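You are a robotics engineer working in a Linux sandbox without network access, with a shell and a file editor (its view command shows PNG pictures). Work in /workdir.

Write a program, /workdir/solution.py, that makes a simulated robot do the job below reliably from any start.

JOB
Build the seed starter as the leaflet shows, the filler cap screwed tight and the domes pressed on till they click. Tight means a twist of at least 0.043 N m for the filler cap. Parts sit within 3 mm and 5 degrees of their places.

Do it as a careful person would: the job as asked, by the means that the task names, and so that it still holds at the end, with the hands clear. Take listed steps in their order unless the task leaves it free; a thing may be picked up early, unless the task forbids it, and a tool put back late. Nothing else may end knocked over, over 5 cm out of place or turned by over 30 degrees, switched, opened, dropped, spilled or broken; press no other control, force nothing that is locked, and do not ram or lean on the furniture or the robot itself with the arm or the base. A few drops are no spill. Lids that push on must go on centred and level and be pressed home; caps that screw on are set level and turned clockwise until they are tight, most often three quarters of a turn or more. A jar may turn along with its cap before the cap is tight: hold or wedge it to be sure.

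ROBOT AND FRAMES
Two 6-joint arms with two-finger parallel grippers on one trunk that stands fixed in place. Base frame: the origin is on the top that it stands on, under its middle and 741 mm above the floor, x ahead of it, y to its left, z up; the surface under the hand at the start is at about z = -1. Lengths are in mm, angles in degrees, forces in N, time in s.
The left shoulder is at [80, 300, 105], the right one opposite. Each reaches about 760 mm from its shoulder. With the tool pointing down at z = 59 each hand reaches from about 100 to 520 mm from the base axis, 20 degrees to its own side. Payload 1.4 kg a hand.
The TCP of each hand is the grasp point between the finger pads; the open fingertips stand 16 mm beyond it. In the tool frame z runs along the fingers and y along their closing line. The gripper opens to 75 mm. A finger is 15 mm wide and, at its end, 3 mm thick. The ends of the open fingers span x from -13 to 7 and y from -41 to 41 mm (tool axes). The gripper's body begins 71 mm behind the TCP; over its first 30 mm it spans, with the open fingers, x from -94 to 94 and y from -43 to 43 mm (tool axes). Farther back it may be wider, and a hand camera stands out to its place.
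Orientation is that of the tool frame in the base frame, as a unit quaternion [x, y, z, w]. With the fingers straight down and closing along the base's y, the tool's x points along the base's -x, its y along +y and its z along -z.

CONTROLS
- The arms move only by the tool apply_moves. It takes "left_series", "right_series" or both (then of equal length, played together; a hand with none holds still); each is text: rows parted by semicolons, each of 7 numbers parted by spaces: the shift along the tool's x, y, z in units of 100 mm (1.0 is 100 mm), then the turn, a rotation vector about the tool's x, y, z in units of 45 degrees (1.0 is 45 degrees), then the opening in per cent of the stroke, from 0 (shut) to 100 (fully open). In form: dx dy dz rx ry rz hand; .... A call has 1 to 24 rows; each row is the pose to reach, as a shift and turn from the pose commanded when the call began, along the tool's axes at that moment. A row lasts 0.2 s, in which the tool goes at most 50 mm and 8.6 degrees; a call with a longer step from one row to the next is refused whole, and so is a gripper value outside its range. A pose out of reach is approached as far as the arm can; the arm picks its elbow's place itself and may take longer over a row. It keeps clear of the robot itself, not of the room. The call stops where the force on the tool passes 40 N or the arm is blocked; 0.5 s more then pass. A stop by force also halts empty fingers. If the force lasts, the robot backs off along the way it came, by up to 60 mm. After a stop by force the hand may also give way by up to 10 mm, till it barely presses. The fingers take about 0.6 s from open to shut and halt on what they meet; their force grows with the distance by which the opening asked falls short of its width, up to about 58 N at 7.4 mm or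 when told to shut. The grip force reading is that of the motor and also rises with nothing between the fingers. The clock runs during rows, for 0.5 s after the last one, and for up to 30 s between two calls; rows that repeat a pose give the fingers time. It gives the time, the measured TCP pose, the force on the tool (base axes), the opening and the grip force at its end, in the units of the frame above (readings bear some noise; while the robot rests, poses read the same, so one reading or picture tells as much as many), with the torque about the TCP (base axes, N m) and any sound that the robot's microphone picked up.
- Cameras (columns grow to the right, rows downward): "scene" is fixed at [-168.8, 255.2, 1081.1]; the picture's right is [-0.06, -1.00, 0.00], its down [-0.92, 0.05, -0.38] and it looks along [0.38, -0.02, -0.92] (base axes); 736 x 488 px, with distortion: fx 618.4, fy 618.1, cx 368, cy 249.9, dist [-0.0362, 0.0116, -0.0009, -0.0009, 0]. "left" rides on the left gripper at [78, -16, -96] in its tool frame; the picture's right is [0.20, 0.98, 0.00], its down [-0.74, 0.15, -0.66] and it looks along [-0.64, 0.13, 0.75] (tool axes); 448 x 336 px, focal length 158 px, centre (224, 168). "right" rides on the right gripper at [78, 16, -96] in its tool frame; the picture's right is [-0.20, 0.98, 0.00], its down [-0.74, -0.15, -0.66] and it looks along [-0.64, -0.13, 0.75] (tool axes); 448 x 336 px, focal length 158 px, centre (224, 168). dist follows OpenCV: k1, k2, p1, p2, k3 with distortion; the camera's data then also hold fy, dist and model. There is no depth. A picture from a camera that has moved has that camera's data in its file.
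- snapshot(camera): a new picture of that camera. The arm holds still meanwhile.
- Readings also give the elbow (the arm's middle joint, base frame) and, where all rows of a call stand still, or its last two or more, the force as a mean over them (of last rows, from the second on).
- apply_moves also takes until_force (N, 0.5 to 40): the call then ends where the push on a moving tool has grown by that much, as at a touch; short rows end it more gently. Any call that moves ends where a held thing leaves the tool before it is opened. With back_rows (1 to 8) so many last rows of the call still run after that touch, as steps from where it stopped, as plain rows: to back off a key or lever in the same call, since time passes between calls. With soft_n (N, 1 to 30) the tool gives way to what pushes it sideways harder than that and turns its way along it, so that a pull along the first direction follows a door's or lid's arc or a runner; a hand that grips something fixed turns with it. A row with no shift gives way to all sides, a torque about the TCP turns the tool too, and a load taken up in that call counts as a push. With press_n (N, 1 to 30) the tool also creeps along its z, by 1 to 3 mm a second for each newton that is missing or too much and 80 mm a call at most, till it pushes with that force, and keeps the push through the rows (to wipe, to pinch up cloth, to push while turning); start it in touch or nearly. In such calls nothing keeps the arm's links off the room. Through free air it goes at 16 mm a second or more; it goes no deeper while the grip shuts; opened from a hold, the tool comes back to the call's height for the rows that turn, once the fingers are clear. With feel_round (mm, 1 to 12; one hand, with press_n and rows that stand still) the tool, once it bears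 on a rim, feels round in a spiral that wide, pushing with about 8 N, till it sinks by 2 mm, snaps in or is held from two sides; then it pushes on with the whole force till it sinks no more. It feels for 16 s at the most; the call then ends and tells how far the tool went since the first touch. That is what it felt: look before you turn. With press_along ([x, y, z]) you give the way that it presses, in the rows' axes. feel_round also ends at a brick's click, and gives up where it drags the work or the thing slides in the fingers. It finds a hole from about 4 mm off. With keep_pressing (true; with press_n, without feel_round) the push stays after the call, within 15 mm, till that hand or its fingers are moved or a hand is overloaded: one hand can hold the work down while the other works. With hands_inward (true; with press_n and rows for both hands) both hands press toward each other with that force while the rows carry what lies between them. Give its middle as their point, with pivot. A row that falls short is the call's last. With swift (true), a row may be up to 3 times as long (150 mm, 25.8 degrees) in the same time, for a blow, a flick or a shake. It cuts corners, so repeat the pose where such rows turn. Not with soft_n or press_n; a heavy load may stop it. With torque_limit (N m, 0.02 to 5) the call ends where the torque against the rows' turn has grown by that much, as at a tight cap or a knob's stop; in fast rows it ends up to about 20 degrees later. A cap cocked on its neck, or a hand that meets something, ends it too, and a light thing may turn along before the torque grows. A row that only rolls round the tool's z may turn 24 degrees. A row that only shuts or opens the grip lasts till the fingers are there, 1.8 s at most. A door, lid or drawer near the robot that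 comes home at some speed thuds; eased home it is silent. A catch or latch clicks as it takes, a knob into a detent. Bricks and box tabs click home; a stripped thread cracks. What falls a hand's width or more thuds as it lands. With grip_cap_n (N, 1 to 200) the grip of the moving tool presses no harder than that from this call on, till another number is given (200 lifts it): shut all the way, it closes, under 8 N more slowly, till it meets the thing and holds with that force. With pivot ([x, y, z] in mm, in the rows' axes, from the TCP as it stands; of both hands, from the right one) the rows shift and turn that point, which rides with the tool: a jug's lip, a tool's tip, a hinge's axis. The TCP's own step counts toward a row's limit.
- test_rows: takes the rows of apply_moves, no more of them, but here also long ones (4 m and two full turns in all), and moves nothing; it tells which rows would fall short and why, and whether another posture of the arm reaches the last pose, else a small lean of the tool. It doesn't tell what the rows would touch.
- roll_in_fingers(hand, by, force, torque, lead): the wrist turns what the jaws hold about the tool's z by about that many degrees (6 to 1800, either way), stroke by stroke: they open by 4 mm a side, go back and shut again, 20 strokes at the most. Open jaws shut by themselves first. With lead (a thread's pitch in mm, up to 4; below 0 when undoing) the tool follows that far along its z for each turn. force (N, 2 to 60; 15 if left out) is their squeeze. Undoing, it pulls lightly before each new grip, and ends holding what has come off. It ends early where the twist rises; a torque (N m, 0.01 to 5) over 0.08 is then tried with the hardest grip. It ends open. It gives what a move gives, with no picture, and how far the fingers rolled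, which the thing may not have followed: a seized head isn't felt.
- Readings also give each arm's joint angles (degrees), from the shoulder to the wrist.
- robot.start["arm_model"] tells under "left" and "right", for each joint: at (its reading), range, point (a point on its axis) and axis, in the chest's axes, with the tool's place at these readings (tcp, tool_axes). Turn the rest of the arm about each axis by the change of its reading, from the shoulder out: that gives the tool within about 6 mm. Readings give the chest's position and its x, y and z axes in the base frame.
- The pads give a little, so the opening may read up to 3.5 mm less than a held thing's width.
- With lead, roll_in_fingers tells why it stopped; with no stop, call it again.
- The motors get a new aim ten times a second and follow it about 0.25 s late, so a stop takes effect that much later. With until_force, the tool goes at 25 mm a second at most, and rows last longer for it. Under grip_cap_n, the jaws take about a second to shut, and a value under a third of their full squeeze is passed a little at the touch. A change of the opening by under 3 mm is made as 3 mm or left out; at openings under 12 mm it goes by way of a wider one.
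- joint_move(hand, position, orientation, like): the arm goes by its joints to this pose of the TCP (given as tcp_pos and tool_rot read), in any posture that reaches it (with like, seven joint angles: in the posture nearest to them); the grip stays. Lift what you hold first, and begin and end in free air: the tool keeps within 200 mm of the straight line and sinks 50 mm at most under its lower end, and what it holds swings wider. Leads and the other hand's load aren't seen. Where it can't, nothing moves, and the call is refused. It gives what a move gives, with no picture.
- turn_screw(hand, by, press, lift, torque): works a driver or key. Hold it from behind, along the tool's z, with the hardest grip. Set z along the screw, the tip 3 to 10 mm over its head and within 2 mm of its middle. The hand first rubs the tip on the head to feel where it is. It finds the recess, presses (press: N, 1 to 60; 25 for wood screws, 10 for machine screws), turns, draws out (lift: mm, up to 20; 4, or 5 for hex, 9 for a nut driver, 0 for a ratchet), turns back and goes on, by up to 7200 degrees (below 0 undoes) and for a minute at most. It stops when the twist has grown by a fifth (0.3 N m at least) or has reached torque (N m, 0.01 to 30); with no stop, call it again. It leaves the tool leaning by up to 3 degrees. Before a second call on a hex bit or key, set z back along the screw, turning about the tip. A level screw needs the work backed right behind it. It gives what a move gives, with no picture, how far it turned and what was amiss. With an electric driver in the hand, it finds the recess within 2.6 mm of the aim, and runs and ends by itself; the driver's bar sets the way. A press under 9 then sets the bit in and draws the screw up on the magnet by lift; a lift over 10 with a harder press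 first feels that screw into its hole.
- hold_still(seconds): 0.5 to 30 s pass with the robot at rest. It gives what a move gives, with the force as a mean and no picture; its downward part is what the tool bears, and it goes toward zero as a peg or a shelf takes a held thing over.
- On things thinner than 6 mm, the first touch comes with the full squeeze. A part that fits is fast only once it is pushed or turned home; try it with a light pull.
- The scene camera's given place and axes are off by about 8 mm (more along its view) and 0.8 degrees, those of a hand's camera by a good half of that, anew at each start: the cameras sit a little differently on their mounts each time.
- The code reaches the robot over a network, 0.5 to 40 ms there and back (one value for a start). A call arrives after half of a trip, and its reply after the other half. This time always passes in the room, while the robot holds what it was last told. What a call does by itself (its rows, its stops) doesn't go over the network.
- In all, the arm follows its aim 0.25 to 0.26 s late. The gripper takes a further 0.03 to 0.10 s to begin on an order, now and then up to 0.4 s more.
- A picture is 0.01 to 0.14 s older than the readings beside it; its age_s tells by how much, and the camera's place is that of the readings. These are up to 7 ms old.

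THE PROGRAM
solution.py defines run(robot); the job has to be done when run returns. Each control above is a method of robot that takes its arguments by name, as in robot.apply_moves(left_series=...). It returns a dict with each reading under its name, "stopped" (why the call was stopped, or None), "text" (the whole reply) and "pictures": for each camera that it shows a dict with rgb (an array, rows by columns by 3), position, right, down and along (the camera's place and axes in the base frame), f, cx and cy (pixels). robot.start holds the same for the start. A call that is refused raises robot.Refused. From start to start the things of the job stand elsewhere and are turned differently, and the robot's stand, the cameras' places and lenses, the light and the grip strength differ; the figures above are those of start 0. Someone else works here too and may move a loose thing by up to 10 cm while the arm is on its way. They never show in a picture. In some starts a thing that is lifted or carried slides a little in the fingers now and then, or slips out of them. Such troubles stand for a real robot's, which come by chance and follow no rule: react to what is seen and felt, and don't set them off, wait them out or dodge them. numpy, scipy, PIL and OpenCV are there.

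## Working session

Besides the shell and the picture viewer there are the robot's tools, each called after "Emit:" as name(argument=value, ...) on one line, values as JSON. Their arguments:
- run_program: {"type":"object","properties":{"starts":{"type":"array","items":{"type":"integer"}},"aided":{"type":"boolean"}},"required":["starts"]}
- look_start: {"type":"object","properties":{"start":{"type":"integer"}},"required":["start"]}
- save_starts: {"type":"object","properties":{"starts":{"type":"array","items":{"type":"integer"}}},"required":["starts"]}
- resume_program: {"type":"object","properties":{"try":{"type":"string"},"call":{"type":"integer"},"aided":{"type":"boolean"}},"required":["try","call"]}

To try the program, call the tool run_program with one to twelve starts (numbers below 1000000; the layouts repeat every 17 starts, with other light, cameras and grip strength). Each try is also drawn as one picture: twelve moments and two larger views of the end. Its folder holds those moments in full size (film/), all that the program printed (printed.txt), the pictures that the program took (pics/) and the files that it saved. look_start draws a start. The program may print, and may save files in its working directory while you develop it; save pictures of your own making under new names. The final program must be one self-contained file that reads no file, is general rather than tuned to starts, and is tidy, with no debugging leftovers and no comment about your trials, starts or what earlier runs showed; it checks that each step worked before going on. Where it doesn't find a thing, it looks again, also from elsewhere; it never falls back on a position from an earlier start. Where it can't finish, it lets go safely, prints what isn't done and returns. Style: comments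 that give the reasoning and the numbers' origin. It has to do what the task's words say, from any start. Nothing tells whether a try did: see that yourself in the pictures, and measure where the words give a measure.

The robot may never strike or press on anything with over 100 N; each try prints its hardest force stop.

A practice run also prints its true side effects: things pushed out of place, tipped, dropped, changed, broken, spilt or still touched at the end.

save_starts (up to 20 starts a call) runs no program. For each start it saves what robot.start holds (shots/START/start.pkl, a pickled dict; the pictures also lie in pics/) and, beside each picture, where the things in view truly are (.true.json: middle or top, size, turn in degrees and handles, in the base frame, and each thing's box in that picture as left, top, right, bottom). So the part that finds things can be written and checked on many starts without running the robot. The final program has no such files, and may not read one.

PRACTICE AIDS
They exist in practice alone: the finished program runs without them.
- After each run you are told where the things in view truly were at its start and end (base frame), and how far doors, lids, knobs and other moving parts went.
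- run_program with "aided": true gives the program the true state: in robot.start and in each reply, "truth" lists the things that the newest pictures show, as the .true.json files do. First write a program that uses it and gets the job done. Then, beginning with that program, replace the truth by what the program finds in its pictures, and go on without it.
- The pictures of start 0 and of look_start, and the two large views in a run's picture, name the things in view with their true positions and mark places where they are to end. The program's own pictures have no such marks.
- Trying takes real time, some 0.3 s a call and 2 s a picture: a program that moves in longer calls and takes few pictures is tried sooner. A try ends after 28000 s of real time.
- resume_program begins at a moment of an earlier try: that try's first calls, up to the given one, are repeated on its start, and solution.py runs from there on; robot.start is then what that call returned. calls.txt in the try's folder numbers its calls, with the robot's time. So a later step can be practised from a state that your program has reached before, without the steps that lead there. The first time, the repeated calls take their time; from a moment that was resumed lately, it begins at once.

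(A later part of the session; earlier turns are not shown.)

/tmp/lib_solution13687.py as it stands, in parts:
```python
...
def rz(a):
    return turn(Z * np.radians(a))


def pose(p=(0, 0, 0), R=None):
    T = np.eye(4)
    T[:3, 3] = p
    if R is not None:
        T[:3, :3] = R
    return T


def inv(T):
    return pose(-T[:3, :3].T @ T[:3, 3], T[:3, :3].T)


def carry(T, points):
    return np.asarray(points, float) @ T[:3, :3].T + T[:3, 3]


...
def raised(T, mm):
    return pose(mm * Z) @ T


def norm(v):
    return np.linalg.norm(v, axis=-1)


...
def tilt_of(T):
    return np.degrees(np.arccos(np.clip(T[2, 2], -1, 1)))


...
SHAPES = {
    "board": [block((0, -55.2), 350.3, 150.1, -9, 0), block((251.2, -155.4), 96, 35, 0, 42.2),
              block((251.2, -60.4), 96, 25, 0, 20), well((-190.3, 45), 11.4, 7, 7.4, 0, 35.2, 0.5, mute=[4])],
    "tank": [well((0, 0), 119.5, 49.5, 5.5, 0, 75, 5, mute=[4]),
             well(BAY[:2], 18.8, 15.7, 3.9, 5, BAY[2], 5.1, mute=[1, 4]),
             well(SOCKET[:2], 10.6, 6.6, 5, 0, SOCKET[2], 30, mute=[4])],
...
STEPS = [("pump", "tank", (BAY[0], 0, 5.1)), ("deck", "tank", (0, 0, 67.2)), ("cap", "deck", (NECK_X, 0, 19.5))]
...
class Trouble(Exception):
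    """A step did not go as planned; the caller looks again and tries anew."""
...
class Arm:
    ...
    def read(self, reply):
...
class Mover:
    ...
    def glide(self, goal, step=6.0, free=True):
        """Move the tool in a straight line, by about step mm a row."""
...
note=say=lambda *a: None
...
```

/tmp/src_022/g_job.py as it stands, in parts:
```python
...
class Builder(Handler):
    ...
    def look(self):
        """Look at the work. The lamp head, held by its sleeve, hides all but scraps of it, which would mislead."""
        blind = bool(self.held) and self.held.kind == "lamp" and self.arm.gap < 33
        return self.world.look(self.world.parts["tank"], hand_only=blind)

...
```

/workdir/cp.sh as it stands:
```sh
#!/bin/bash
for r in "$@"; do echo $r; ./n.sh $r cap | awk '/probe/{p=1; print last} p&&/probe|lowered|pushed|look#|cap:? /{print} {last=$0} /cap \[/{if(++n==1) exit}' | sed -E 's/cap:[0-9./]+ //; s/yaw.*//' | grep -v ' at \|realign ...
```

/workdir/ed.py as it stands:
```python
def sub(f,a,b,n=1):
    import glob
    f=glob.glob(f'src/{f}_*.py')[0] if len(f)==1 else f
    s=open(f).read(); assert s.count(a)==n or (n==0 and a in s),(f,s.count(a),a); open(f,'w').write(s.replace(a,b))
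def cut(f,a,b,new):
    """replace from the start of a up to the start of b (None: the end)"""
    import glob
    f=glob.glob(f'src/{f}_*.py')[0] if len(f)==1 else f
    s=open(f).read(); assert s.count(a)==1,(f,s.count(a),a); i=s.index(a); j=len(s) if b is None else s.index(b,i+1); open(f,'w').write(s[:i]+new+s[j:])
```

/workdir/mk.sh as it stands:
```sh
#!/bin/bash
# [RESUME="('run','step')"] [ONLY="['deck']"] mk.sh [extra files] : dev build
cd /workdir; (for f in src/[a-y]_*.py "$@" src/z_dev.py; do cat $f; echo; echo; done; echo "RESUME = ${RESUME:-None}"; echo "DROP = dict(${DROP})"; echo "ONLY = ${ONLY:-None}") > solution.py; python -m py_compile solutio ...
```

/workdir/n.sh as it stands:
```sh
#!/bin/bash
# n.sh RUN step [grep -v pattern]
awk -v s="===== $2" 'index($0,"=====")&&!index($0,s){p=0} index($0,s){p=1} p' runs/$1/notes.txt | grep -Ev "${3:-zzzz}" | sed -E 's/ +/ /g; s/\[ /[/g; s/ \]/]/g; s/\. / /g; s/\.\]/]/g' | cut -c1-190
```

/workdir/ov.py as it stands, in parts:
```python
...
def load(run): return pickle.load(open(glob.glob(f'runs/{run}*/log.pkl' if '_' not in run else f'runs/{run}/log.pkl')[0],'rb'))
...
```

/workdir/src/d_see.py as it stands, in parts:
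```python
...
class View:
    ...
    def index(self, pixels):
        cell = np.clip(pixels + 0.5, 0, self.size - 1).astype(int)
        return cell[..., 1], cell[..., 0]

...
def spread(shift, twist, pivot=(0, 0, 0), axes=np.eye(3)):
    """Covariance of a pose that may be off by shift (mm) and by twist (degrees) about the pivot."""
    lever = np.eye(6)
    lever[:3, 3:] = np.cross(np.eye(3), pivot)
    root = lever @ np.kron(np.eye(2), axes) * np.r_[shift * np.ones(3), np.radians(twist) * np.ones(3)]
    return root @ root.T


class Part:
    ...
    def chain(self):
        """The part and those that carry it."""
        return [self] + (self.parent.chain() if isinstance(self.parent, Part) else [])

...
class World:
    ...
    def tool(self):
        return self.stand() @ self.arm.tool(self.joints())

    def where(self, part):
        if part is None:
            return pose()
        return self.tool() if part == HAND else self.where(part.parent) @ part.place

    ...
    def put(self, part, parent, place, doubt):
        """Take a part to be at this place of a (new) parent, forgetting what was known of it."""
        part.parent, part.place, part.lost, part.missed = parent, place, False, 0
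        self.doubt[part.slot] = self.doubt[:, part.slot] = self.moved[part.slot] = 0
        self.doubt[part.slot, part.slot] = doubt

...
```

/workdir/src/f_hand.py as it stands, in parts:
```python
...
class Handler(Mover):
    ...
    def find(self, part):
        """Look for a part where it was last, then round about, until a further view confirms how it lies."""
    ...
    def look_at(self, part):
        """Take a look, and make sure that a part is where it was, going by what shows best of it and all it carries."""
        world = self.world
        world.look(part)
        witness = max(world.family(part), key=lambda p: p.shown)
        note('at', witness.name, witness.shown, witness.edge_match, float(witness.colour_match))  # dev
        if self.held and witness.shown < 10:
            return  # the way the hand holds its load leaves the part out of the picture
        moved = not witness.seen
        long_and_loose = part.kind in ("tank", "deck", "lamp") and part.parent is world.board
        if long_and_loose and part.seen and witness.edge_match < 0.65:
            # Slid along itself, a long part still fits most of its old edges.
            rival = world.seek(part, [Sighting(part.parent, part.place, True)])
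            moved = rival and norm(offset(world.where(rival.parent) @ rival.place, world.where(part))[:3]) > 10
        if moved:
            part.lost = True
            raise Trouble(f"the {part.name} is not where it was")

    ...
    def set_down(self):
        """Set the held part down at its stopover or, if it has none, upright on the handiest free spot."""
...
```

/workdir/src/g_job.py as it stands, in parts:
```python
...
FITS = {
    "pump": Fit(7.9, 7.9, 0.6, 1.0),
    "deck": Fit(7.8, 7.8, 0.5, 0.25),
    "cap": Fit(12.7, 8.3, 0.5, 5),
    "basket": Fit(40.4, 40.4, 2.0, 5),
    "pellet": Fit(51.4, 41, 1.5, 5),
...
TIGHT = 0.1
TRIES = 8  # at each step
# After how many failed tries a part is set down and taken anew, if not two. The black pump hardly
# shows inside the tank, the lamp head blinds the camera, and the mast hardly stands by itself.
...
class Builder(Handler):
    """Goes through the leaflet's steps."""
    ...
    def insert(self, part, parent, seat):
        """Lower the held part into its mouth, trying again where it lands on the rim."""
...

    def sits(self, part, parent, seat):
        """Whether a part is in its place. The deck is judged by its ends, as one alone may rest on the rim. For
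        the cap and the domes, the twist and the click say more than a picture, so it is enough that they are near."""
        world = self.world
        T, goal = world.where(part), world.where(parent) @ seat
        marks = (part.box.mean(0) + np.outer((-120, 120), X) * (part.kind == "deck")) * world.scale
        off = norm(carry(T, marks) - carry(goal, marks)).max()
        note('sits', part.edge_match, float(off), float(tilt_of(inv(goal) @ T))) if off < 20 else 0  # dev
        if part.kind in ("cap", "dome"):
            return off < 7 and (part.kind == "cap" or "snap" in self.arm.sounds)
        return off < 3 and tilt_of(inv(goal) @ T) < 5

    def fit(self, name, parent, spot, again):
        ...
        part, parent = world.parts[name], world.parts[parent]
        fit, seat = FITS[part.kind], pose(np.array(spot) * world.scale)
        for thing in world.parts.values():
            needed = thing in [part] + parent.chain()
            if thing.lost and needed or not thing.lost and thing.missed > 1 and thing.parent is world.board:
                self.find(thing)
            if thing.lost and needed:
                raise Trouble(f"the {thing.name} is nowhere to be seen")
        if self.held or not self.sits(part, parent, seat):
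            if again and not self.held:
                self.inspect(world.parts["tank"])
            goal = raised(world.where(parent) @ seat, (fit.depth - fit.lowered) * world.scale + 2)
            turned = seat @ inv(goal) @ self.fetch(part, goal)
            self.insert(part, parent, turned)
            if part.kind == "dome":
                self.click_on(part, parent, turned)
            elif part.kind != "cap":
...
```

Emit:
run_program(starts=[56,57,62,63,66,67], aided=true)

```text
start 56: the program ran to its end; ended at 248 s after 139 calls; force stops 0; side effects: none; picture: runs/049_start56/film.png
truly, at the start (base frame, mm): pod deck middle [173.0, 371.0, 23.0], turned -85.0 degrees; yellow pod basket middle [177.0, 194.0, 36.0], turned -85.0 degrees; peat pellet middle [267.0, 202.0, 35.0], turned -85.0 degrees; purple pod basket middle [182.0, 131.0, 36.0], turned -85.0 degrees; peat pellet middle [273.0, 139.0, 35.0], turned -85.0 degrees; orange pod basket middle [188.0, 69.0, 36.0], turned -85.0 degrees; peat pellet middle [278.0, 76.0, 35.0], turned -85.0 degrees; lamp mast middle [337.0, 567.0, 103.0], turned -85.0 degrees; lamp head middle [234.0, 648.0, 21.0], turned -175.0 degrees; filler cap middle [232.0, 558.0, 15.0], turned -85.0 degrees; pod dome middle [358.0, 209.0, 22.0], turned -85.0 degrees; pod dome middle [363.0, 147.0, 22.0], turned -85.0 degrees; pod dome middle [368.0, 84.0, 22.0], turned -85.0 degrees; planter tank middle [321.0, 384.0, 43.0], turned -85.0 degrees; seed starter leaflet middle [521.0, 427.0, 132.0], turned -85.0 degrees; potting board middle [257.0, 378.0, 23.0], turned -85.0 degrees
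truly, at the end (base frame, mm): mini pump middle [147.0, 551.0, 38.0], turned -85.0 degrees; pod deck middle [309.0, 382.0, 88.0], turned -86.0 degrees; yellow pod basket middle [177.0, 194.0, 36.0], turned -85.0 degrees; peat pellet middle [267.0, 202.0, 35.0], turned -85.0 degrees; purple pod basket middle [182.0, 131.0, 36.0], turned -85.0 degrees; peat pellet middle [273.0, 139.0, 35.0], turned -85.0 degrees; orange pod basket middle [188.0, 69.0, 36.0], turned -85.0 degrees; peat pellet middle [278.0, 76.0, 35.0], turned -85.0 degrees; lamp mast middle [337.0, 567.0, 103.0], turned -85.0 degrees; lamp head middle [234.0, 648.0, 21.0], turned -175.0 degrees; filler cap middle [316.0, 292.0, 99.0], turned 109.0 degrees; pod dome middle [358.0, 210.0, 22.0], turned -85.0 degrees; pod dome middle [363.0, 147.0, 22.0], turned -85.0 degrees; pod dome middle [368.0, 84.0, 22.0], turned -85.0 degrees; linen napkin middle [322.0, -139.0, 16.0], its own corners [[342.0, -123.0, 0.0], [367.0, -219.0, 2.0], [388.0, -212.0, 20.0], [324.0, -6.0, 0.0]], 28% lying open; guest tray leaflet middle [571.0, -147.0, 132.0], turned -85.0 degrees
aim 153
The seed starter is built.
139 calls 28 pics 458 s cpu 18

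start 57: the program ran to its end; ended at 284 s after 163 calls; force stops 0; side effects: none; picture: runs/049_start57/film.png
truly, at the start (base frame, mm): mini pump middle [207.0, 524.0, 32.0], turned -91.0 degrees; pod deck middle [215.0, 346.0, 17.0], turned -91.0 degrees; yellow pod basket middle [201.0, 173.0, 30.0], turned -91.0 degrees; peat pellet middle [290.0, 172.0, 29.0], turned -91.0 degrees; peat pellet middle [289.0, 110.0, 29.0], turned -91.0 degrees; orange pod basket middle [199.0, 50.0, 30.0], turned -91.0 degrees; lamp mast middle [394.0, 521.0, 96.0], turned -91.0 degrees; lamp head middle [302.0, 610.0, 15.0], turned 179.0 degrees; filler cap middle [291.0, 523.0, 9.0], turned -91.0 degrees; pod dome middle [379.0, 170.0, 17.0], turned -91.0 degrees; pod dome middle [378.0, 108.0, 17.0], turned -91.0 degrees; pod dome middle [377.0, 47.0, 17.0], turned -91.0 degrees; planter tank middle [360.0, 344.0, 37.0], turned -91.0 degrees; potting board middle [298.0, 345.0, 18.0], turned -91.0 degrees; guest tray leaflet middle [558.0, -209.0, 126.0], turned -91.0 degrees; linen napkin middle [311.0, -177.0, 10.0], its own corners [[332.0, -163.0, -6.0], [348.0, -261.0, -3.0], [368.0, -255.0, 15.0], [325.0, -44.0, -6.0]], 28% lying open
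truly, at the end (base frame, mm): mini pump middle [207.0, 524.0, 32.0], turned -91.0 degrees; pod deck middle [349.0, 343.0, 81.0], turned -91.0 degrees; yellow pod basket middle [201.0, 173.0, 30.0], turned -91.0 degrees; peat pellet middle [290.0, 172.0, 29.0], turned -91.0 degrees; purple pod basket middle [200.0, 111.0, 30.0], turned -91.0 degrees; orange pod basket middle [199.0, 49.0, 30.0], turned -91.0 degrees; lamp head middle [302.0, 610.0, 15.0], turned 179.0 degrees; filler cap middle [347.0, 255.0, 92.0], turned -75.0 degrees; pod dome middle [379.0, 170.0, 17.0], turned -91.0 degrees; pod dome middle [378.0, 108.0, 17.0], turned -91.0 degrees; pod dome middle [377.0, 47.0, 17.0], turned -91.0 degrees; guest tray leaflet middle [558.0, -209.0, 126.0], turned -91.0 degrees; linen napkin middle [311.0, -177.0, 10.0], its own corners [[332.0, -163.0, -6.0], [348.0, -261.0, -3.0], [368.0, -255.0, 15.0], [325.0, -44.0, -6.0]], 28% lying open; planter tank middle [360.0, 344.0, 37.0], turned -91.0 degrees; potting board middle [298.0, 345.0, 18.0], turned -91.0 degrees; seed starter leaflet middle [562.0, 386.0, 126.0], turned -90.0 degrees
aim 11
The seed starter is built.
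163 calls 39 pics 494 s cpu 24

start 62: the program ran to its end; ended at 231 s after 126 calls; force stops 0; side effects: none; picture: runs/049_start62/film.png
truly, at the start (base frame, mm): mini pump middle [166.0, 590.0, 35.0], turned -84.0 degrees; pod deck middle [198.0, 406.0, 19.0], turned -84.0 degrees; yellow pod basket middle [206.0, 225.0, 32.0], turned -84.0 degrees; peat pellet middle [298.0, 235.0, 32.0], turned -84.0 degrees; purple pod basket middle [213.0, 161.0, 32.0], turned -84.0 degrees; peat pellet middle [305.0, 171.0, 32.0], turned -84.0 degrees; orange pod basket middle [220.0, 97.0, 32.0], turned -84.0 degrees; peat pellet middle [312.0, 107.0, 32.0], turned -84.0 degrees; lamp mast middle [361.0, 611.0, 101.0], turned -84.0 degrees; lamp head middle [254.0, 691.0, 17.0], turned -174.0 degrees; pod dome middle [391.0, 245.0, 19.0], turned -84.0 degrees; pod dome middle [397.0, 181.0, 19.0], turned -84.0 degrees; pod dome middle [404.0, 116.0, 19.0], turned -84.0 degrees; planter tank middle [348.0, 422.0, 40.0], turned -84.0 degrees; potting board middle [284.0, 415.0, 20.0], turned -84.0 degrees; linen napkin middle [360.0, -101.0, 11.0], its own corners [[380.0, -84.0, -5.0], [407.0, -179.0, -2.0], [427.0, -172.0, 16.0], [359.0, 33.0, -5.0]], 28% lying open
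truly, at the end (base frame, mm): mini pump middle [166.0, 590.0, 35.0], turned -84.0 degrees; pod deck middle [337.0, 421.0, 86.0], turned -84.0 degrees; yellow pod basket middle [206.0, 225.0, 32.0], turned -84.0 degrees; peat pellet middle [298.0, 235.0, 32.0], turned -84.0 degrees; purple pod basket middle [213.0, 161.0, 32.0], turned -84.0 degrees; peat pellet middle [305.0, 171.0, 32.0], turned -84.0 degrees; orange pod basket middle [220.0, 97.0, 32.0], turned -84.0 degrees; peat pellet middle [312.0, 107.0, 32.0], turned -84.0 degrees; lamp mast middle [361.0, 611.0, 101.0], turned -84.0 degrees; lamp head middle [254.0, 691.0, 17.0], turned -174.0 degrees; filler cap middle [346.0, 329.0, 97.0], turned -56.0 degrees; pod dome middle [391.0, 245.0, 19.0], turned -84.0 degrees; pod dome middle [397.0, 181.0, 19.0], turned -84.0 degrees; pod dome middle [404.0, 116.0, 19.0], turned -84.0 degrees; linen napkin middle [360.0, -101.0, 11.0], its own corners [[380.0, -84.0, -5.0], [407.0, -179.0, -2.0], [427.0, -172.0, 16.0], [359.0, 33.0, -5.0]], 28% lying open; guest tray leaflet middle [610.0, -103.0, 127.0], turned -84.0 degrees
aim 290
The seed starter is built.
126 calls 30 pics 456 s cpu 20

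start 63: the program ran to its end; ended at 241 s after 132 calls; force stops 0; side effects: none; picture: runs/049_start63/film.png
truly, at the start (base frame, mm): mini pump middle [188.0, 602.0, 36.0], turned -87.0 degrees; pod deck middle [210.0, 424.0, 21.0], turned -87.0 degrees; yellow pod basket middle [209.0, 249.0, 34.0], turned -87.0 degrees; peat pellet middle [298.0, 254.0, 34.0], turned -87.0 degrees; purple pod basket middle [212.0, 186.0, 34.0], turned -87.0 degrees; peat pellet middle [302.0, 192.0, 34.0], turned -87.0 degrees; peat pellet middle [305.0, 129.0, 34.0], turned -87.0 degrees; lamp mast middle [377.0, 613.0, 101.0], turned -87.0 degrees; lamp head middle [277.0, 696.0, 19.0], turned -177.0 degrees; filler cap middle [273.0, 607.0, 13.0], turned -87.0 degrees; pod dome middle [388.0, 259.0, 21.0], turned -87.0 degrees; pod dome middle [391.0, 197.0, 21.0], turned -87.0 degrees; pod dome middle [395.0, 134.0, 21.0], turned -87.0 degrees; planter tank middle [356.0, 432.0, 42.0], turned -87.0 degrees; potting board middle [293.0, 429.0, 22.0], turned -87.0 degrees; linen napkin middle [344.0, -91.0, 14.0], its own corners [[364.0, -75.0, -2.0], [387.0, -171.0, 1.0], [407.0, -165.0, 19.0], [349.0, 43.0, -2.0]], 28% lying open
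truly, at the end (base frame, mm): mini pump middle [188.0, 602.0, 36.0], turned -87.0 degrees; pod deck middle [345.0, 432.0, 86.0], turned -87.0 degrees; yellow pod basket middle [209.0, 249.0, 34.0], turned -87.0 degrees; peat pellet middle [298.0, 254.0, 34.0], turned -87.0 degrees; purple pod basket middle [212.0, 186.0, 34.0], turned -87.0 degrees; peat pellet middle [302.0, 192.0, 34.0], turned -87.0 degrees; orange pod basket middle [216.0, 124.0, 34.0], turned -87.0 degrees; lamp head middle [277.0, 696.0, 19.0], turned -177.0 degrees; filler cap middle [349.0, 342.0, 97.0], turned -53.0 degrees; pod dome middle [388.0, 259.0, 21.0], turned -87.0 degrees; pod dome middle [391.0, 197.0, 21.0], turned -87.0 degrees; pod dome middle [395.0, 134.0, 21.0], turned -87.0 degrees; linen napkin middle [344.0, -91.0, 14.0], its own corners [[364.0, -75.0, -2.0], [387.0, -171.0, 1.0], [407.0, -165.0, 19.0], [349.0, 43.0, -2.0]], 28% lying open; guest tray leaflet middle [593.0, -105.0, 130.0], turned -87.0 degrees; planter tank middle [356.0, 432.0, 42.0], turned -87.0 degrees; potting board middle [293.0, 429.0, 22.0], turned -87.0 degrees
aim 233
The seed starter is built.
132 calls 30 pics 438 s cpu 19

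start 66: the program ran to its end; ended at 228 s after 128 calls; force stops 0; side effects: none; picture: runs/049_start66/film.png
truly, at the start (base frame, mm): mini pump middle [223.0, 526.0, 39.0], turned -92.0 degrees; pod deck middle [227.0, 342.0, 24.0], turned -92.0 degrees; yellow pod basket middle [208.0, 164.0, 37.0], turned -92.0 degrees; peat pellet middle [300.0, 160.0, 37.0], turned -92.0 degrees; purple pod basket middle [206.0, 100.0, 37.0], turned -92.0 degrees; peat pellet middle [298.0, 96.0, 37.0], turned -92.0 degrees; orange pod basket middle [203.0, 36.0, 37.0], turned -92.0 degrees; peat pellet middle [295.0, 33.0, 37.0], turned -92.0 degrees; lamp mast middle [416.0, 518.0, 105.0], turned -92.0 degrees; lamp head middle [323.0, 612.0, 22.0], turned 178.0 degrees; filler cap middle [310.0, 523.0, 16.0], turned -92.0 degrees; pod dome middle [392.0, 156.0, 24.0], turned -92.0 degrees; pod dome middle [390.0, 93.0, 24.0], turned -92.0 degrees; pod dome middle [387.0, 29.0, 24.0], turned -92.0 degrees; planter tank middle [377.0, 336.0, 45.0], turned -92.0 degrees; potting board middle [312.0, 339.0, 24.0], turned -92.0 degrees
truly, at the end (base frame, mm): mini pump middle [223.0, 526.0, 39.0], turned -92.0 degrees; pod deck middle [365.0, 336.0, 90.0], turned -93.0 degrees; yellow pod basket middle [208.0, 164.0, 37.0], turned -92.0 degrees; peat pellet middle [300.0, 160.0, 37.0], turned -92.0 degrees; purple pod basket middle [206.0, 100.0, 37.0], turned -92.0 degrees; peat pellet middle [298.0, 96.0, 37.0], turned -92.0 degrees; orange pod basket middle [203.0, 36.0, 37.0], turned -92.0 degrees; peat pellet middle [295.0, 33.0, 37.0], turned -92.0 degrees; lamp mast middle [416.0, 518.0, 105.0], turned -92.0 degrees; lamp head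 middle [323.0, 612.0, 22.0], turned 178.0 degrees; filler cap middle [361.0, 244.0, 101.0], turned 10.0 degrees; pod dome middle [392.0, 156.0, 24.0], turned -92.0 degrees; pod dome middle [390.0, 93.0, 24.0], turned -92.0 degrees; pod dome middle [387.0, 29.0, 24.0], turned -92.0 degrees; guest tray leaflet middle [559.0, -222.0, 132.0], turned -92.0 degrees; linen napkin middle [313.0, -183.0, 16.0], its own corners [[335.0, -170.0, 0.0], [348.0, -268.0, 3.0], [369.0, -263.0, 21.0], [331.0, -51.0, 0.0]], 28% lying open
aim 348
The seed starter is built.
128 calls 30 pics 402 s cpu 19

start 67: the program ran to its end; ended at 234 s after 129 calls; force stops 0; side effects: none; picture: runs/049_start67/film.png
truly, at the start (base frame, mm): mini pump middle [200.0, 587.0, 35.0], turned -87.0 degrees; pod deck middle [220.0, 399.0, 19.0], turned -87.0 degrees; yellow pod basket middle [217.0, 215.0, 33.0], turned -87.0 degrees; peat pellet middle [311.0, 219.0, 32.0], turned -87.0 degrees; peat pellet middle [314.0, 154.0, 32.0], turned -87.0 degrees; peat pellet middle [317.0, 89.0, 32.0], turned -87.0 degrees; lamp mast middle [398.0, 596.0, 103.0], turned -87.0 degrees; lamp head middle [295.0, 684.0, 17.0], turned -177.0 degrees; filler cap middle [289.0, 591.0, 11.0], turned -87.0 degrees; pod dome middle [405.0, 224.0, 19.0], turned -87.0 degrees; pod dome middle [408.0, 158.0, 19.0], turned -87.0 degrees; pod dome middle [411.0, 93.0, 19.0], turned -87.0 degrees; planter tank middle [374.0, 406.0, 40.0], turned -87.0 degrees; potting board middle [308.0, 403.0, 20.0], turned -87.0 degrees; seed starter leaflet middle [578.0, 378.0, 127.0], turned -90.0 degrees; linen napkin middle [352.0, -117.0, 11.0], its own corners [[373.0, -101.0, -5.0],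 [395.0, -198.0, -3.0], [415.0, -192.0, 15.0], [359.0, 17.0, -5.0]], 28% lying open
truly, at the end (base frame, mm): mini pump middle [200.0, 587.0, 35.0], turned -87.0 degrees; pod deck middle [362.0, 405.0, 87.0], turned -88.0 degrees; yellow pod basket middle [217.0, 215.0, 33.0], turned -87.0 degrees; peat pellet middle [311.0, 219.0, 32.0], turned -87.0 degrees; purple pod basket middle [220.0, 150.0, 33.0], turned -87.0 degrees; peat pellet middle [314.0, 154.0, 32.0], turned -87.0 degrees; orange pod basket middle [223.0, 84.0, 33.0], turned -87.0 degrees; peat pellet middle [317.0, 89.0, 32.0], turned -87.0 degrees; lamp head middle [295.0, 684.0, 17.0], turned -177.0 degrees; filler cap middle [366.0, 311.0, 98.0], turned -42.0 degrees; pod dome middle [405.0, 224.0, 19.0], turned -87.0 degrees; pod dome middle [408.0, 158.0, 19.0], turned -87.0 degrees; pod dome middle [411.0, 93.0, 19.0], turned -87.0 degrees; linen napkin middle [352.0, -117.0, 11.0], its own corners [[373.0, -101.0, -5.0], [395.0, -198.0, -3.0], [415.0, -192.0, 15.0], [359.0, 17.0, -5.0]], 28% lying open; guest tray leaflet middle [601.0, -134.0, 127.0], turned -87.0 degrees; planter tank middle [374.0, 406.0, 40.0], turned -87.0 degrees
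aim 57
The seed starter is built.
129 calls 30 pics 442 s cpu 20
```

```bash
cd /workdir && cp src_v46/final.txt solution.py; ./cp.sh 049_start{56,57,62,63,66,67} | grep -v 'look#' ; for s in 56 57 62 63 66 67; do ./n.sh 049_start$s cap | grep -c 'cap \[.*False'; done | tr '\n' ' '
```

```text
049_start56
[81] probe -1.36 [-3.5 -0.5 4.2]
[82] lowered 6.41 [-3.8 0.6 7.9]
[83] pushed 6.75 [-0.8 -0.5 10.2]
[85] pushed 6.70 [-0.3 0.4 9.9]
[87] pushed 5.23 [0.8 -1.2 9.5]
[89] pushed 4.27 [-0.2 0.9 8.4]
[91] pushed 0.03 [1.5 0.5 10.8]
[108] cap [94.9 -0.2 23.1] 0.00 False
049_start57
[105] probe -1.15 [-1.5 -0.5 4.9]
[106] lowered 2.86 [-3.4 -0.5 6.5]
[107] pushed 2.42 [-1.4 -0.1 9.4]
[122] cap [95 -0.1 23.9] 0.01 False
049_start62
[59] probe -0.67 [-3.3 0.4 4.4]
[60] lowered 4.89 [-2.4 -0.2 7]
[61] pushed 4.74 [-0.3 1.2 9.6]
[63] pushed 3.92 [-0.9 -0.8 9.2]
[65] pushed -1.64 [-4.3 -0.6 7.8]
[84] cap [95.1 -0.1 23.7] 0.01 False
049_start63
[68] probe -1.24 [-1.1 0.7 3.4]
[69] lowered 4.97 [-3.7 0.1 6.3]
[70] pushed 0.32 [1.2 0.8 7.6]
[88] cap [95 -0.2 23.3] 0.00 False
049_start66
[71] probe -2.54 [-2.9 0.9 1.4]
[72] lowered -0.25 [-0.1 0.3 1.6]
[88] cap [95.1 0 23.3] 0.01 False
049_start67
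[68] probe -0.72 [-3.6 0.7 3.8]
[69] lowered 6.28 [-1.7 -0.7 6]
[70] pushed 4.06 [0.2 -0.3 6.7]
[72] pushed 1.29 [0.5 0 7.2]
[89] cap [95 -0.1 23.4] 0.00 False
2 3 3 3 3 3 
```

```bash
cd /workdir && for k in tank deck mast basket; do echo "$k: $(cat runs/0{27,35}_start*/notes.txt | grep 'look#' | grep -oE " [a-z]* ?$k:[0-9]+/[0-9.]+/[0-9.]+" | awk -F'[:/]' '$3<=0.45||$4<=0.35{n++; if($2>100) m++; if($2>25&&$3<0.45&&$4<0.3) a++} END{print n+0, "unseen;", m+0, "with shown>100;", a+0, "absent"}')"; done; cat runs/0{27,35}_start*/notes.txt | grep -c 'look#'; grep -H 'look#' runs/0{27,35}_start*/notes.txt | grep -E " (tank|deck):[0-9]{3,}/(0\.[0-3]|0\.4[0-5]|[0-9.]+/0\.[0-2])" | sed 's/runs.//; s/.notes.txt//' | cut -c1-110 | head -20
cat > /tmp/m.py <<'E'
import glob,pickle,zlib,sys,collections
sys.path.insert(0,'/workdir')
class U(pickle.Unpickler):
    def find_class(s,m,n):
        try: return super().find_class(m,n)
        except Exception: return type(n,(tuple,),{'__new__':lambda c,*a: tuple.__new__(c,a)})
import io
for f in sorted(glob.glob('runs/027_*/state.pkl')+glob.glob('runs/035_*/state.pkl')):
    S=U(open(f,'rb')).load()[1]; out=collections.defaultdict(list)
    for step,(n,b) in S.items():
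        s=U(io.BytesIO(zlib.decompress(b))).load()
        for k,(v,par,_) in s['parts'].items():
            if v.get('missed',0)>1: out[k].append((step,int(v['missed'])))
    if out: print(f[5:16],{k:(v[0],len(v)) for k,v in out.items()})
E
python /tmp/m.py
```

```text
tank: 35 unseen; 11 with shown>100; 3 absent
deck: 23 unseen; 21 with shown>100; 0 absent
mast: 0 unseen; 0 with shown>100; 0 absent
basket: 36 unseen; 4 with shown>100; 0 absent
2637
027_start43:[3] look#1 0.84 pump:86/0.83/0.27 deck:388/0.91/0.23 lamp:193/0.84/0.25
027_start44:[3] look#1 0.76 pump:96/0.75/0.31 deck:392/0.85/0.19 lamp:212/0.80/0.24 dome 1:26/0.94/0.34 dome 2
027_start46:[3] look#1 0.84 pump:95/0.87/0.26 deck:354/0.91/0.27 lamp:165/0.81/0.20
027_start48:[3] look#1 0.80 pump:80/0.80/0.28 deck:371/0.87/0.16 lamp:174/0.80/0.15
027_start49:[3] look#1 0.88 pump:80/0.84/0.22 deck:453/0.94/0.18 lamp:173/0.85/0.22
027_start50:[3] look#1 0.82 pump:89/0.80/0.24 deck:415/0.92/0.21 orange basket:50/0.86/0.25 lamp:176/0.81/0.18
027_start51:[3] look#1 0.83 pump:80/0.79/0.20 deck:374/0.92/0.23 lamp:179/0.81/0.22 dome 1:25/0.95/0.35 dome 2
027_start52:[3] look#1 0.83 pump:97/0.88/0.32 deck:413/0.92/0.17 lamp:149/0.81/0.19
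035_start53:[3] look#1 0.77 pump:82/0.78/0.20 deck:452/0.87/0.25 lamp:142/0.77/0.18 dome 3:29/0.95/0.34
035_start54:[3] look#1 0.85 pump:63/0.82/0.12 deck:377/0.91/0.22 lamp:135/0.83/0.18
035_start55:[3] look#1 0.80 pump:73/0.77/0.23 deck:434/0.90/0.24 lamp:138/0.79/0.24
035_start56:[3] look#1 0.85 pump:87/0.85/0.31 deck:375/0.93/0.25 lamp:190/0.83/0.25
035_start57:[3] look#1 0.83 pump:90/0.78/0.30 deck:460/0.93/0.15 lamp:203/0.80/0.15 dome 2:30/0.95/0.34 dome 3
035_start58:[3] look#1 0.84 pump:86/0.86/0.32 deck:392/0.91/0.20 lamp:164/0.82/0.21
035_start59:[3] look#1 0.79 pump:86/0.77/0.26 deck:389/0.88/0.17 lamp:181/0.82/0.19 dome 1:28/0.92/0.32 dome 2
035_start59:[85] look#25 0.59 deck:539/0.37/0.64 | err [ 2.4 29.3 -0.3] true 209 309 19 tilt 0 yaw -93
035_start60:[3] look#1 0.80 pump:84/0.80/0.32 deck:382/0.90/0.26 lamp:189/0.83/0.28
035_start61:[3] look#1 0.85 pump:96/0.82/0.25 deck:392/0.93/0.25 lamp:210/0.86/0.24
035_start62:[3] look#1 0.82 pump:90/0.84/0.24 deck:382/0.91/0.19 lamp:152/0.79/0.14
035_start63:[3] look#1 0.80 pump:98/0.82/0.32 deck:385/0.87/0.21 lamp:157/0.77/0.18
```

```bash
cd /workdir && grep -H 'look#' runs/0{25,27,35}_start*/notes.txt | grep -v 'look#1 ' | grep -oE "^runs/[0-9_a-z]+|look#[0-9]+ [0-9.]+| tank:[0-9]+/[0-9.]+/[0-9.]+" | tr '\n' ' ' | sed 's/runs\//\n/g' | grep tank | awk '{print}' | cut -c1-70 | head -30
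cat >> /tmp/m.py <<'E'
import numpy as np
import importlib.util
sp=importlib.util.spec_from_loader('s',loader=None); s_=type(sys)('s'); exec(open('src_v46/final.txt').read(),s_.__dict__)
W=collections.defaultdict(list)
for f in sorted(glob.glob('runs/027_*/state.pkl')+glob.glob('runs/035_*/state.pkl')):
    S=U(open(f,'rb')).load()[1]; names=[x[0] for x in s_.STEPS]
    for step,(n,b) in S.items():
        s=U(io.BytesIO(zlib.decompress(b))).load(); sc=s['world']['errors'][42]
        for nm,par,spot in s_.STEPS[:names.index(step)]:
            P=s['parts'][nm][0]['place']; kind=s['parts'][nm][0]['kind']
            box=np.array([np.min([x.box[0] for x in s_.SHAPES[kind]],0),np.max([x.box[1] for x in s_.SHAPES[kind]],0)])
            marks=(box.mean(0)+np.outer((-120,120),s_.X)*(kind=='deck'))*sc
            W[kind].append((s_.norm(s_.carry(P,marks)-marks-np.array(spot)*sc).max(),s_.tilt_of(P)))
for k,v in W.items(): print(k,len(v),np.percentile(v,[50,99,100],axis=0).T.round(2).tolist())
E
python /tmp/m.py
```

```text
025_start40 look#40 0.90  tank:109/0.80/0.29 
025_start40 look#42 0.89  tank:97/0.76/0.32 
025_start40 look#44 0.89  tank:77/0.71/0.34 
025_start40 look#46 0.89  tank:69/0.70/0.34 
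025_start40 look#63 0.85  tank:24/0.67/0.34 
025_start40 look#101 0.87  tank:124/0.97/0.29 
025_start40 look#103 0.87  tank:133/0.96/0.31 
027_start43 look#123 0.69  tank:65/0.39/0.89 
027_start43 look#129 0.65  tank:33/0.44/0.64 
027_start44 look#100 0.81  tank:99/0.84/0.34 
027_start44 look#104 0.82  tank:75/0.91/0.27 
027_start44 look#105 0.82  tank:90/0.88/0.32 
027_start44 look#106 0.83  tank:85/0.89/0.26 
027_start44 look#107 0.83  tank:97/0.90/0.26 
027_start44 look#108 0.83  tank:102/0.85/0.31 
027_start44 look#116 0.84  tank:98/0.89/0.31 
027_start44 look#132 0.67  tank:32/0.42/0.66 
027_start48 look#57 0.88  tank:51/0.94/0.27 
027_start48 look#58 0.87  tank:51/0.95/0.26 
027_start48 look#114 0.76  tank:48/0.38/0.93 
027_start48 look#120 0.66  tank:32/0.44/0.70 
027_start52 look#62 0.88  tank:22/0.83/0.34 
027_start52 look#113 0.86  tank:23/0.71/0.32 
027_start52 look#150 0.56  tank:90/0.17/0.82 
035_start53 look#105 0.84  tank:40/0.69/0.23 
035_start53 look#106 0.84  tank:36/0.63/0.23 
035_start53 look#107 0.84  tank:35/0.65/0.25 
035_start53 look#108 0.83  tank:36/0.57/0.15 
035_start53 look#109 0.87  tank:41/0.73/0.20 
035_start60 look#103 0.83  tank:72/0.94/0.32 
pump 251 [[0.83, 1.43, 1.47], [0.03, 0.11, 0.12]]
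deck 231 [[1.26, 1.87, 2.6], [0.07, 0.45, 0.46]]
cap 211 [[0.53, 1.21, 1.32], [0.22, 4.36, 4.39]]
basket 514 [[0.63, 1.72, 2.01], [0.04, 0.22, 0.29]]
pellet 342 [[0.75, 1.49, 1.68], [0.02, 0.07, 0.08]]
dome 171 [[0.35, 1.09, 1.27], [0.01, 0.1, 0.13]]
mast 19 [[0.23, 0.65, 0.66], [0.02, 0.08, 0.08]]
```

```bash
cd /workdir && grep -n -A16 '^PACKING' src/b_kit.py | cut -c1-130; cat > /tmp/e.py <<'E'
from ed import *
sub('f','''        if moved:
            part.lost = True
''','''        if witness.seen and witness.parent is part and part.shown > 100 and part.edge_match < 0.45:
            # The two have come apart, and the estimate has followed the load.
            world.put(witness, world.board, inv(world.where(world.board)) @ world.where(witness), spread(5, 3))
            moved, witness.missed = True, 2
        if moved:
            part.lost = True
''')
cut('g','    def sits(self','        if self.held or not self.sits(part, parent, seat):','''    def sits(self, part, parent, seat, within=3):
        """Whether a part is in its place. The deck is judged by its ends, as one alone may rest on the rim. For
        the cap and the domes, the twist and the click say more than a picture, so it is enough that they are near."""
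        world = self.world
        T, goal = world.where(part), world.where(parent) @ seat
        marks = (part.box.mean(0) + np.outer((-120, 120), X) * (part.kind == "deck")) * world.scale
        off = norm(carry(T, marks) - carry(goal, marks)).max()
        note('sits', part.edge_match, float(off), float(tilt_of(inv(goal) @ T))) if off < 20 and within == 3 else 0  # dev
        if part.kind in ("cap", "dome"):
            return off < NEAR and (part.kind == "cap" or "snap" in self.arm.sounds)
        return off < within and tilt_of(inv(goal) @ T) < 5

    def take_stock(self, part, parent):
        """Find whatever has gone missing. If what the part goes onto has left its own place, fit that again."""
        world = self.world
        for thing in world.parts.values():
            needed = thing in [part] + parent.chain()
            missing = thing.missed > 1 and not thing.in_hand and (needed or thing.parent is world.board)
            if needed if thing.lost else missing:
                self.find(thing)
            if thing.lost and needed:
                raise Trouble(f"the {thing.name} is nowhere to be seen")
        for name, base, spot in STEPS:
            thing, seat = world.parts[name], pose(np.array(spot) * world.scale)
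            if thing in parent.chain() and (thing is self.held or not self.sits(thing, world.parts[base], seat, NEAR)):
                if self.held not in (None, thing):
                    self.set_down()
                self.fit(name, base, spot, True)

    def fit(self, name, parent, spot, again):
        """One try at a step of the leaflet, from whatever state the last try has left."""
        world = self.world
        part, parent = world.parts[name], world.parts[parent]
        self.take_stock(part, parent)
        fit, seat = FITS[part.kind], pose(np.array(spot) * world.scale)
''')
sub('g','''TRIES = 8  # at each step
''','''NEAR = 7.0  # mm; a part that merely rests on the rim of its seat is farther from its place than that
TRIES = 8  # at each step
''')
E
PYTHONPATH=. python /tmp/e.py; sed -n '/    def fit(self/,/    def back_off/p' src/g_job.py
cat > /tmp/x.py <<'E'
_screw0 = Builder.screw
ONCE = [1]
def _lift_screw(b, *a):
    if b.held and ONCE:
        ONCE.pop(); T = b.world.tool()
        for _ in range(2):
            b.glide(raised(T, 14)); b.look(); b.glide(raised(T, 14) @ pose((-3, 1, 0))); b.look(); b.glide(raised(T, 7) @ pose((-3, 1, 0)), free=False); b.look()
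    return _screw0(b, *a)
Builder.screw = _lift_screw
E
RESUME="('047_start71','cap')" ONLY="['deck','cap','yellow']" ./mk.sh /tmp/x.py
```

```text
37:PACKING = [
38-    ("tank", "tank", (105, 130, 108), (0, 0, 0, 0)),
39-    ("pump", "pump", (50, 90, 150), (-190.3, -155.2, 0, 0)),
40-    ("deck", "deck", (200, 190, 170), (0, -143.5, 0, 0)),
41-    ("cap", "cap", (35, 60, 110), (-190.3, -65.2, 0, 0)),
42-    ("yellow basket", "basket", (160, 135, 30), (185, -155.6, 2, 0)),
43-    ("purple basket", "basket", (80, 40, 95), (251, -155.6, 2, 0)),
44-    ("orange basket", "basket", (180, 80, 25), (317, -155.6, 2, 0)),
45-    ("mast", "mast", None, (-190.3, 45, 0, 0)),
46-    ("lamp", "lamp", (200, 190, 170), (-283.3, -54.9, 0, -90)),
47-]
48:PACKING += [(f"pellet {i + 1}", "pellet", (70, 48, 32), (185 + 66 * i, -60.5, 0, 0)) for i in range(3)]
49:PACKING += [(f"dome {i + 1}", "dome", (160, 165, 155), (185 + 66 * i, 34.7, 0, 0)) for i in range(3)]
50-
51-# The leaflet's steps in their order: the part, what it goes on, and its seat there.
52-BASKETS = ("yellow basket", "purple basket", "orange basket")
53-STEPS = [("pump", "tank", (BAY[0], 0, 5.1)), ("deck", "tank", (0, 0, 67.2)), ("cap", "deck", (NECK_X, 0, 19.5))]
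54-STEPS += [(name, "deck", (x, 0, -28.2)) for name, x in zip(BASKETS, HOLES)]
55-STEPS += [(f"pellet {i + 1}", name, (0, 0, 3.7)) for i, name in enumerate(BASKETS)]
56-STEPS += [(f"dome {i + 1}", name, (0, 0, 48.8)) for i, name in enumerate(BASKETS)]
57-STEPS += [("mast", "tank", (0, SOCKET[1], 30)), ("lamp", "mast", (0, -LAMP_SLEEVE[1], 176))]
58-
59-# The turn after which a part looks the same again; 0 for the round ones.
60-SYMMETRY = {"board": 360, "tank": 360, "pump": 360, "deck": 360, "mast": 180, "lamp": 360,
61-            "cap": 0, "basket": 0, "pellet": 0, "dome": 0}
62-
63-# The ways in which a fallen part may lie on a level surface other than upright, and
64-# those in which a long one may lean on something, as turns from upright.
65-FALLEN = {"pump": [rx(90), ry(90)], "basket": [ry(72), ry(180)], "pellet": [ry(86), ry(180)],
    def fit(self, name, parent, spot, again):
        """One try at a step of the leaflet, from whatever state the last try has left."""
        world = self.world
        part, parent = world.parts[name], world.parts[parent]
        self.take_stock(part, parent)
        fit, seat = FITS[part.kind], pose(np.array(spot) * world.scale)
        if self.held or not self.sits(part, parent, seat):
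            if again and not self.held:
                self.inspect(world.parts["tank"])
            goal = raised(world.where(parent) @ seat, (fit.depth - fit.lowered) * world.scale + 2)
            turned = seat @ inv(goal) @ self.fetch(part, goal)
            self.insert(part, parent, turned)
            if part.kind == "dome":
                self.click_on(part, parent, turned)
            elif part.kind != "cap":
                self.let_go(parent, turned)
        if part.kind == "cap":
            return self.screw(part, parent, seat)
        self.look_at(part)
        if part.edge_match < 0.6:
            self.inspect(part)
        if not self.sits(part, parent, seat):
            raise Trouble(f"the {part.name} does not sit in its place")
        if part.kind == "mast" and part.place[0, 0] < 0:
            part.place = part.place @ pose(R=rz(180))  # it looks the same so, and its axes say where the lamp points

    def back_off(self, trouble, put_down):
```

Emit:
resume_program(try="047_start71", call=81, aided=true)

```text
start 71: the program ran to its end; ended at 358 s after 125 calls; force stops 0; side effects: none; picture: runs/050_start71/film.png
truly, at the start (base frame, mm): mini pump middle [167.0, 602.0, 30.0], turned -83.0 degrees; pod deck middle [200.0, 425.0, 15.0], turned -83.0 degrees; yellow pod basket middle [210.0, 249.0, 28.0], turned -83.0 degrees; peat pellet middle [300.0, 260.0, 27.0], turned -83.0 degrees; purple pod basket middle [218.0, 187.0, 28.0], turned -83.0 degrees; peat pellet middle [307.0, 198.0, 27.0], turned -83.0 degrees; peat pellet middle [315.0, 136.0, 27.0], turned -83.0 degrees; lamp mast middle [356.0, 625.0, 95.0], turned -83.0 degrees; lamp head middle [251.0, 702.0, 13.0], turned -173.0 degrees;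 filler cap middle [252.0, 613.0, 7.0], turned -83.0 degrees; pod dome middle [389.0, 271.0, 14.0], turned -83.0 degrees; pod dome middle [397.0, 209.0, 14.0], turned -83.0 degrees; pod dome middle [404.0, 147.0, 14.0], turned -83.0 degrees; planter tank middle [346.0, 443.0, 35.0], turned -83.0 degrees; potting board middle [283.0, 435.0, 15.0], turned -83.0 degrees; seed starter leaflet middle [557.0, 442.0, 124.0], turned -83.0 degrees
truly, at the end (base frame, mm): mini pump middle [345.0, 359.0, 36.0], turned -83.0 degrees; pod deck middle [335.0, 441.0, 79.0], turned -83.0 degrees; yellow pod basket middle [324.0, 524.0, 64.0], turned 23.0 degrees; peat pellet middle [300.0, 260.0, 27.0], turned -83.0 degrees; peat pellet middle [307.0, 198.0, 27.0], turned -83.0 degrees; orange pod basket middle [225.0, 125.0, 28.0], turned -83.0 degrees; lamp mast middle [356.0, 625.0, 95.0], turned -83.0 degrees; lamp head middle [251.0, 702.0, 13.0], turned -173.0 degrees; filler cap middle [346.0, 351.0, 90.0], turned -57.0 degrees; pod dome middle [389.0, 271.0, 14.0], turned -83.0 degrees; pod dome middle [397.0, 209.0, 14.0], turned -83.0 degrees; pod dome middle [404.0, 147.0, 14.0], turned -83.0 degrees; linen napkin middle [367.0, -80.0, 8.0], its own corners [[387.0, -63.0, -8.0], [415.0, -158.0, -6.0], [435.0, -150.0, 12.0], [364.0, 54.0, -8.0]], 28% lying open; guest tray leaflet middle [616.0, -79.0, 124.0], turned -83.0 degrees; planter tank middle [346.0, 443.0, 35.0], turned -83.0 degrees; potting board middle [283.0, 435.0, 15.0], turned -83.0 degrees
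The seed starter is built.
125 calls 30 pics 381 s cpu 20
```

```bash
cd /workdir && ./n.sh 050_start71 cap 'turn | at |settle' | sed -n '12,30p' | cut -c1-140; cat > /tmp/x.py <<'E'
_swing0 = Builder.swing
ONCE = [1]
def _lift_swing(b, *a):
    out = _swing0(b, *a)
    if ONCE:
        ONCE.pop(); T = b.world.tool()
        for _ in range(2):
            b.glide(raised(T, 14)); b.look(); b.glide(raised(T, 14) @ pose((-3, 1, 0))); b.look(); b.glide(raised(T, 7) @ pose((-3, 1, 0)), free=False); b.look()
    return out
Builder.swing = _lift_swing
E
RESUME="('047_start71','cap')" ONLY="['deck','cap','yellow']" ./mk.sh /tmp/x.py
```

```text
[21] probe -2.22 [-1.5 -1.5 4.3]
[22] lowered 1.50 [-1.8 -0.7 4.3]
[23] pushed 1.43 [-0.8 -0.3 8.5]
[25] look#8 0.76 cap:39/0.97/0.96 | err [-1.8 0.4 0.3] true 349 353 109 tilt 0 yaw -158
[27] look#9 0.75 cap:39/0.95/0.97 | err [-1.8 0.3 -0.3] true 349 353 109 tilt 0 yaw -158
[29] realign tank 0.54 0.00 0.79 [2.4 6.5 2.1 0.3 -0 -0]
[29] look#10 0.76 cap:38/0.95/0.96 | err [-1.9 0.2 0] true 349 353 101 tilt 1 yaw -158
[31] look#11 0.71 cap:38/0.95/0.97 deck:443/0.44/0.71 | err [-1.5 0.6 0.3] true 346 352 106 tilt 2 yaw -158
[33] look#12 0.75 cap:38/0.95/0.97 | err [-1.7 0.5 0.4] true 349 353 107 tilt 2 yaw -158
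[35] realign tank 0.55 0.56 0.79 [2.9 5.3 2.4 0.5 0.2 0.2]
[35] look#13 0.75 cap:38/0.94/0.97 | err [-1.3 0.4 0.5] true 349 353 101 tilt 2 yaw -158
[41] look#14 0.86 | err [-1.2 0.4 -0.9] true 346 352 95 tilt 0 yaw 116
[51] look#15 0.84 | err [-2 0.5 0.6] true 347 352 93 tilt 0 yaw -23
[51] cap [95 0.1 23.8] 0.02 False
[54] look#16 0.86 | err [-2 0.5 0.5] true 347 352 93 tilt 0 yaw -23
[64] look#17 0.85 | err [-2.1 0.2 1.1] true 347 352 92 tilt 0 yaw -161
[64] cap [95 -0 23.3] 0.04 False
[67] look#18 0.87 | err [-2.1 -0.2 0.6] true 347 352 92 tilt 0 yaw -161
[78] look#19 0.84 | err [-2.2 -0.3 0.4] true 347 352 91 tilt 0 yaw 61
```

```bash
cd /workdir && cat > /tmp/x.py <<'E'
_screw0 = Builder.screw
ONCE = [1]
def _lift_screw(b, *a):
    if b.held and ONCE:
        ONCE.pop(); T = b.world.tool()
        b.glide(raised(T, 20)); b.look(); b.glide(raised(T, 22) @ pose((-5, 3, 0))); b.look(); b.glide(raised(T, 22) @ pose((-10, 6, 0), rz(20))); b.look(); b.glide(raised(T, 8) @ pose((-10, 6, 0), rz(20)), free=False); b.look()
    return _screw0(b, *a)
Builder.screw = _lift_screw
E
RESUME="('047_start71','cap')" ONLY="['deck','cap','yellow']" ./mk.sh /tmp/x.py
```

```text
(no output)
```

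Emit:
resume_program(try="047_start71", call=81, aided=true)

```text
start 71: the program ran to its end; ended at 877 s after 351 calls; force stops 3, the hardest at 42 N; side effects: none; picture: runs/051_start71/film.png
truly, at the start (base frame, mm): mini pump middle [167.0, 602.0, 30.0], turned -83.0 degrees; pod deck middle [200.0, 425.0, 15.0], turned -83.0 degrees; yellow pod basket middle [210.0, 249.0, 28.0], turned -83.0 degrees; peat pellet middle [300.0, 260.0, 27.0], turned -83.0 degrees; purple pod basket middle [218.0, 187.0, 28.0], turned -83.0 degrees; peat pellet middle [307.0, 198.0, 27.0], turned -83.0 degrees; peat pellet middle [315.0, 136.0, 27.0], turned -83.0 degrees; lamp mast middle [356.0, 625.0, 95.0], turned -83.0 degrees; lamp head middle [251.0, 702.0, 13.0], turned -173.0 degrees; filler cap middle [252.0, 613.0, 7.0], turned -83.0 degrees; pod dome middle [389.0, 271.0, 14.0], turned -83.0 degrees; pod dome middle [397.0, 209.0, 14.0], turned -83.0 degrees; pod dome middle [404.0, 147.0, 14.0], turned -83.0 degrees; planter tank middle [346.0, 443.0, 35.0], turned -83.0 degrees; potting board middle [283.0, 435.0, 15.0], turned -83.0 degrees; seed starter leaflet middle [557.0, 442.0, 124.0], turned -83.0 degrees
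truly, at the end (base frame, mm): mini pump middle [345.0, 359.0, 36.0], turned -83.0 degrees; pod deck middle [335.0, 441.0, 79.0], turned -83.0 degrees; yellow pod basket middle [324.0, 523.0, 64.0], turned 22.0 degrees; peat pellet middle [300.0, 260.0, 27.0], turned -83.0 degrees; peat pellet middle [308.0, 198.0, 27.0], turned -83.0 degrees; orange pod basket middle [226.0, 125.0, 28.0], turned -83.0 degrees; lamp mast middle [361.0, 625.0, 95.0], turned -83.0 degrees; lamp head middle [254.0, 702.0, 13.0], turned -172.0 degrees; filler cap middle [346.0, 352.0, 90.0], turned -46.0 degrees; pod dome middle [389.0, 271.0, 14.0], turned -83.0 degrees; pod dome middle [397.0, 209.0, 14.0], turned -83.0 degrees; pod dome middle [405.0, 147.0, 14.0], turned -83.0 degrees; linen napkin middle [367.0, -80.0, 8.0], its own corners [[387.0, -63.0, -8.0], [415.0, -158.0, -6.0], [435.0, -150.0, 12.0], [364.0, 54.0, -8.0]], 28% lying open; guest tray leaflet middle [616.0, -79.0, 124.0], turned -83.0 degrees; planter tank middle [347.0, 443.0, 35.0], turned -83.0 degrees; potting board middle [284.0, 435.0, 15.0], turned -83.0 degrees
cap: the cap does not get tight
cap: the tank is not where it was
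cap: the move was cut short: stopped in row 19 (left hand): the force on the tool passed its limit at 41 N (the readings are from after the stop); the commanded pose is now the measured one
cap: the move was cut short: stopped in row 15 (left hand): the force on the tool passed its limit at 42 N (the readings are from after the stop); the commanded pose is now the measured one
cap: the tank is not where it was
cap: it has slipped from the fingers
cap: the deck does not come to rest at its depth
cap: the deck does not come to rest at its depth
The seed starter is built.
351 calls 98 pics 1058 s cpu 132
```

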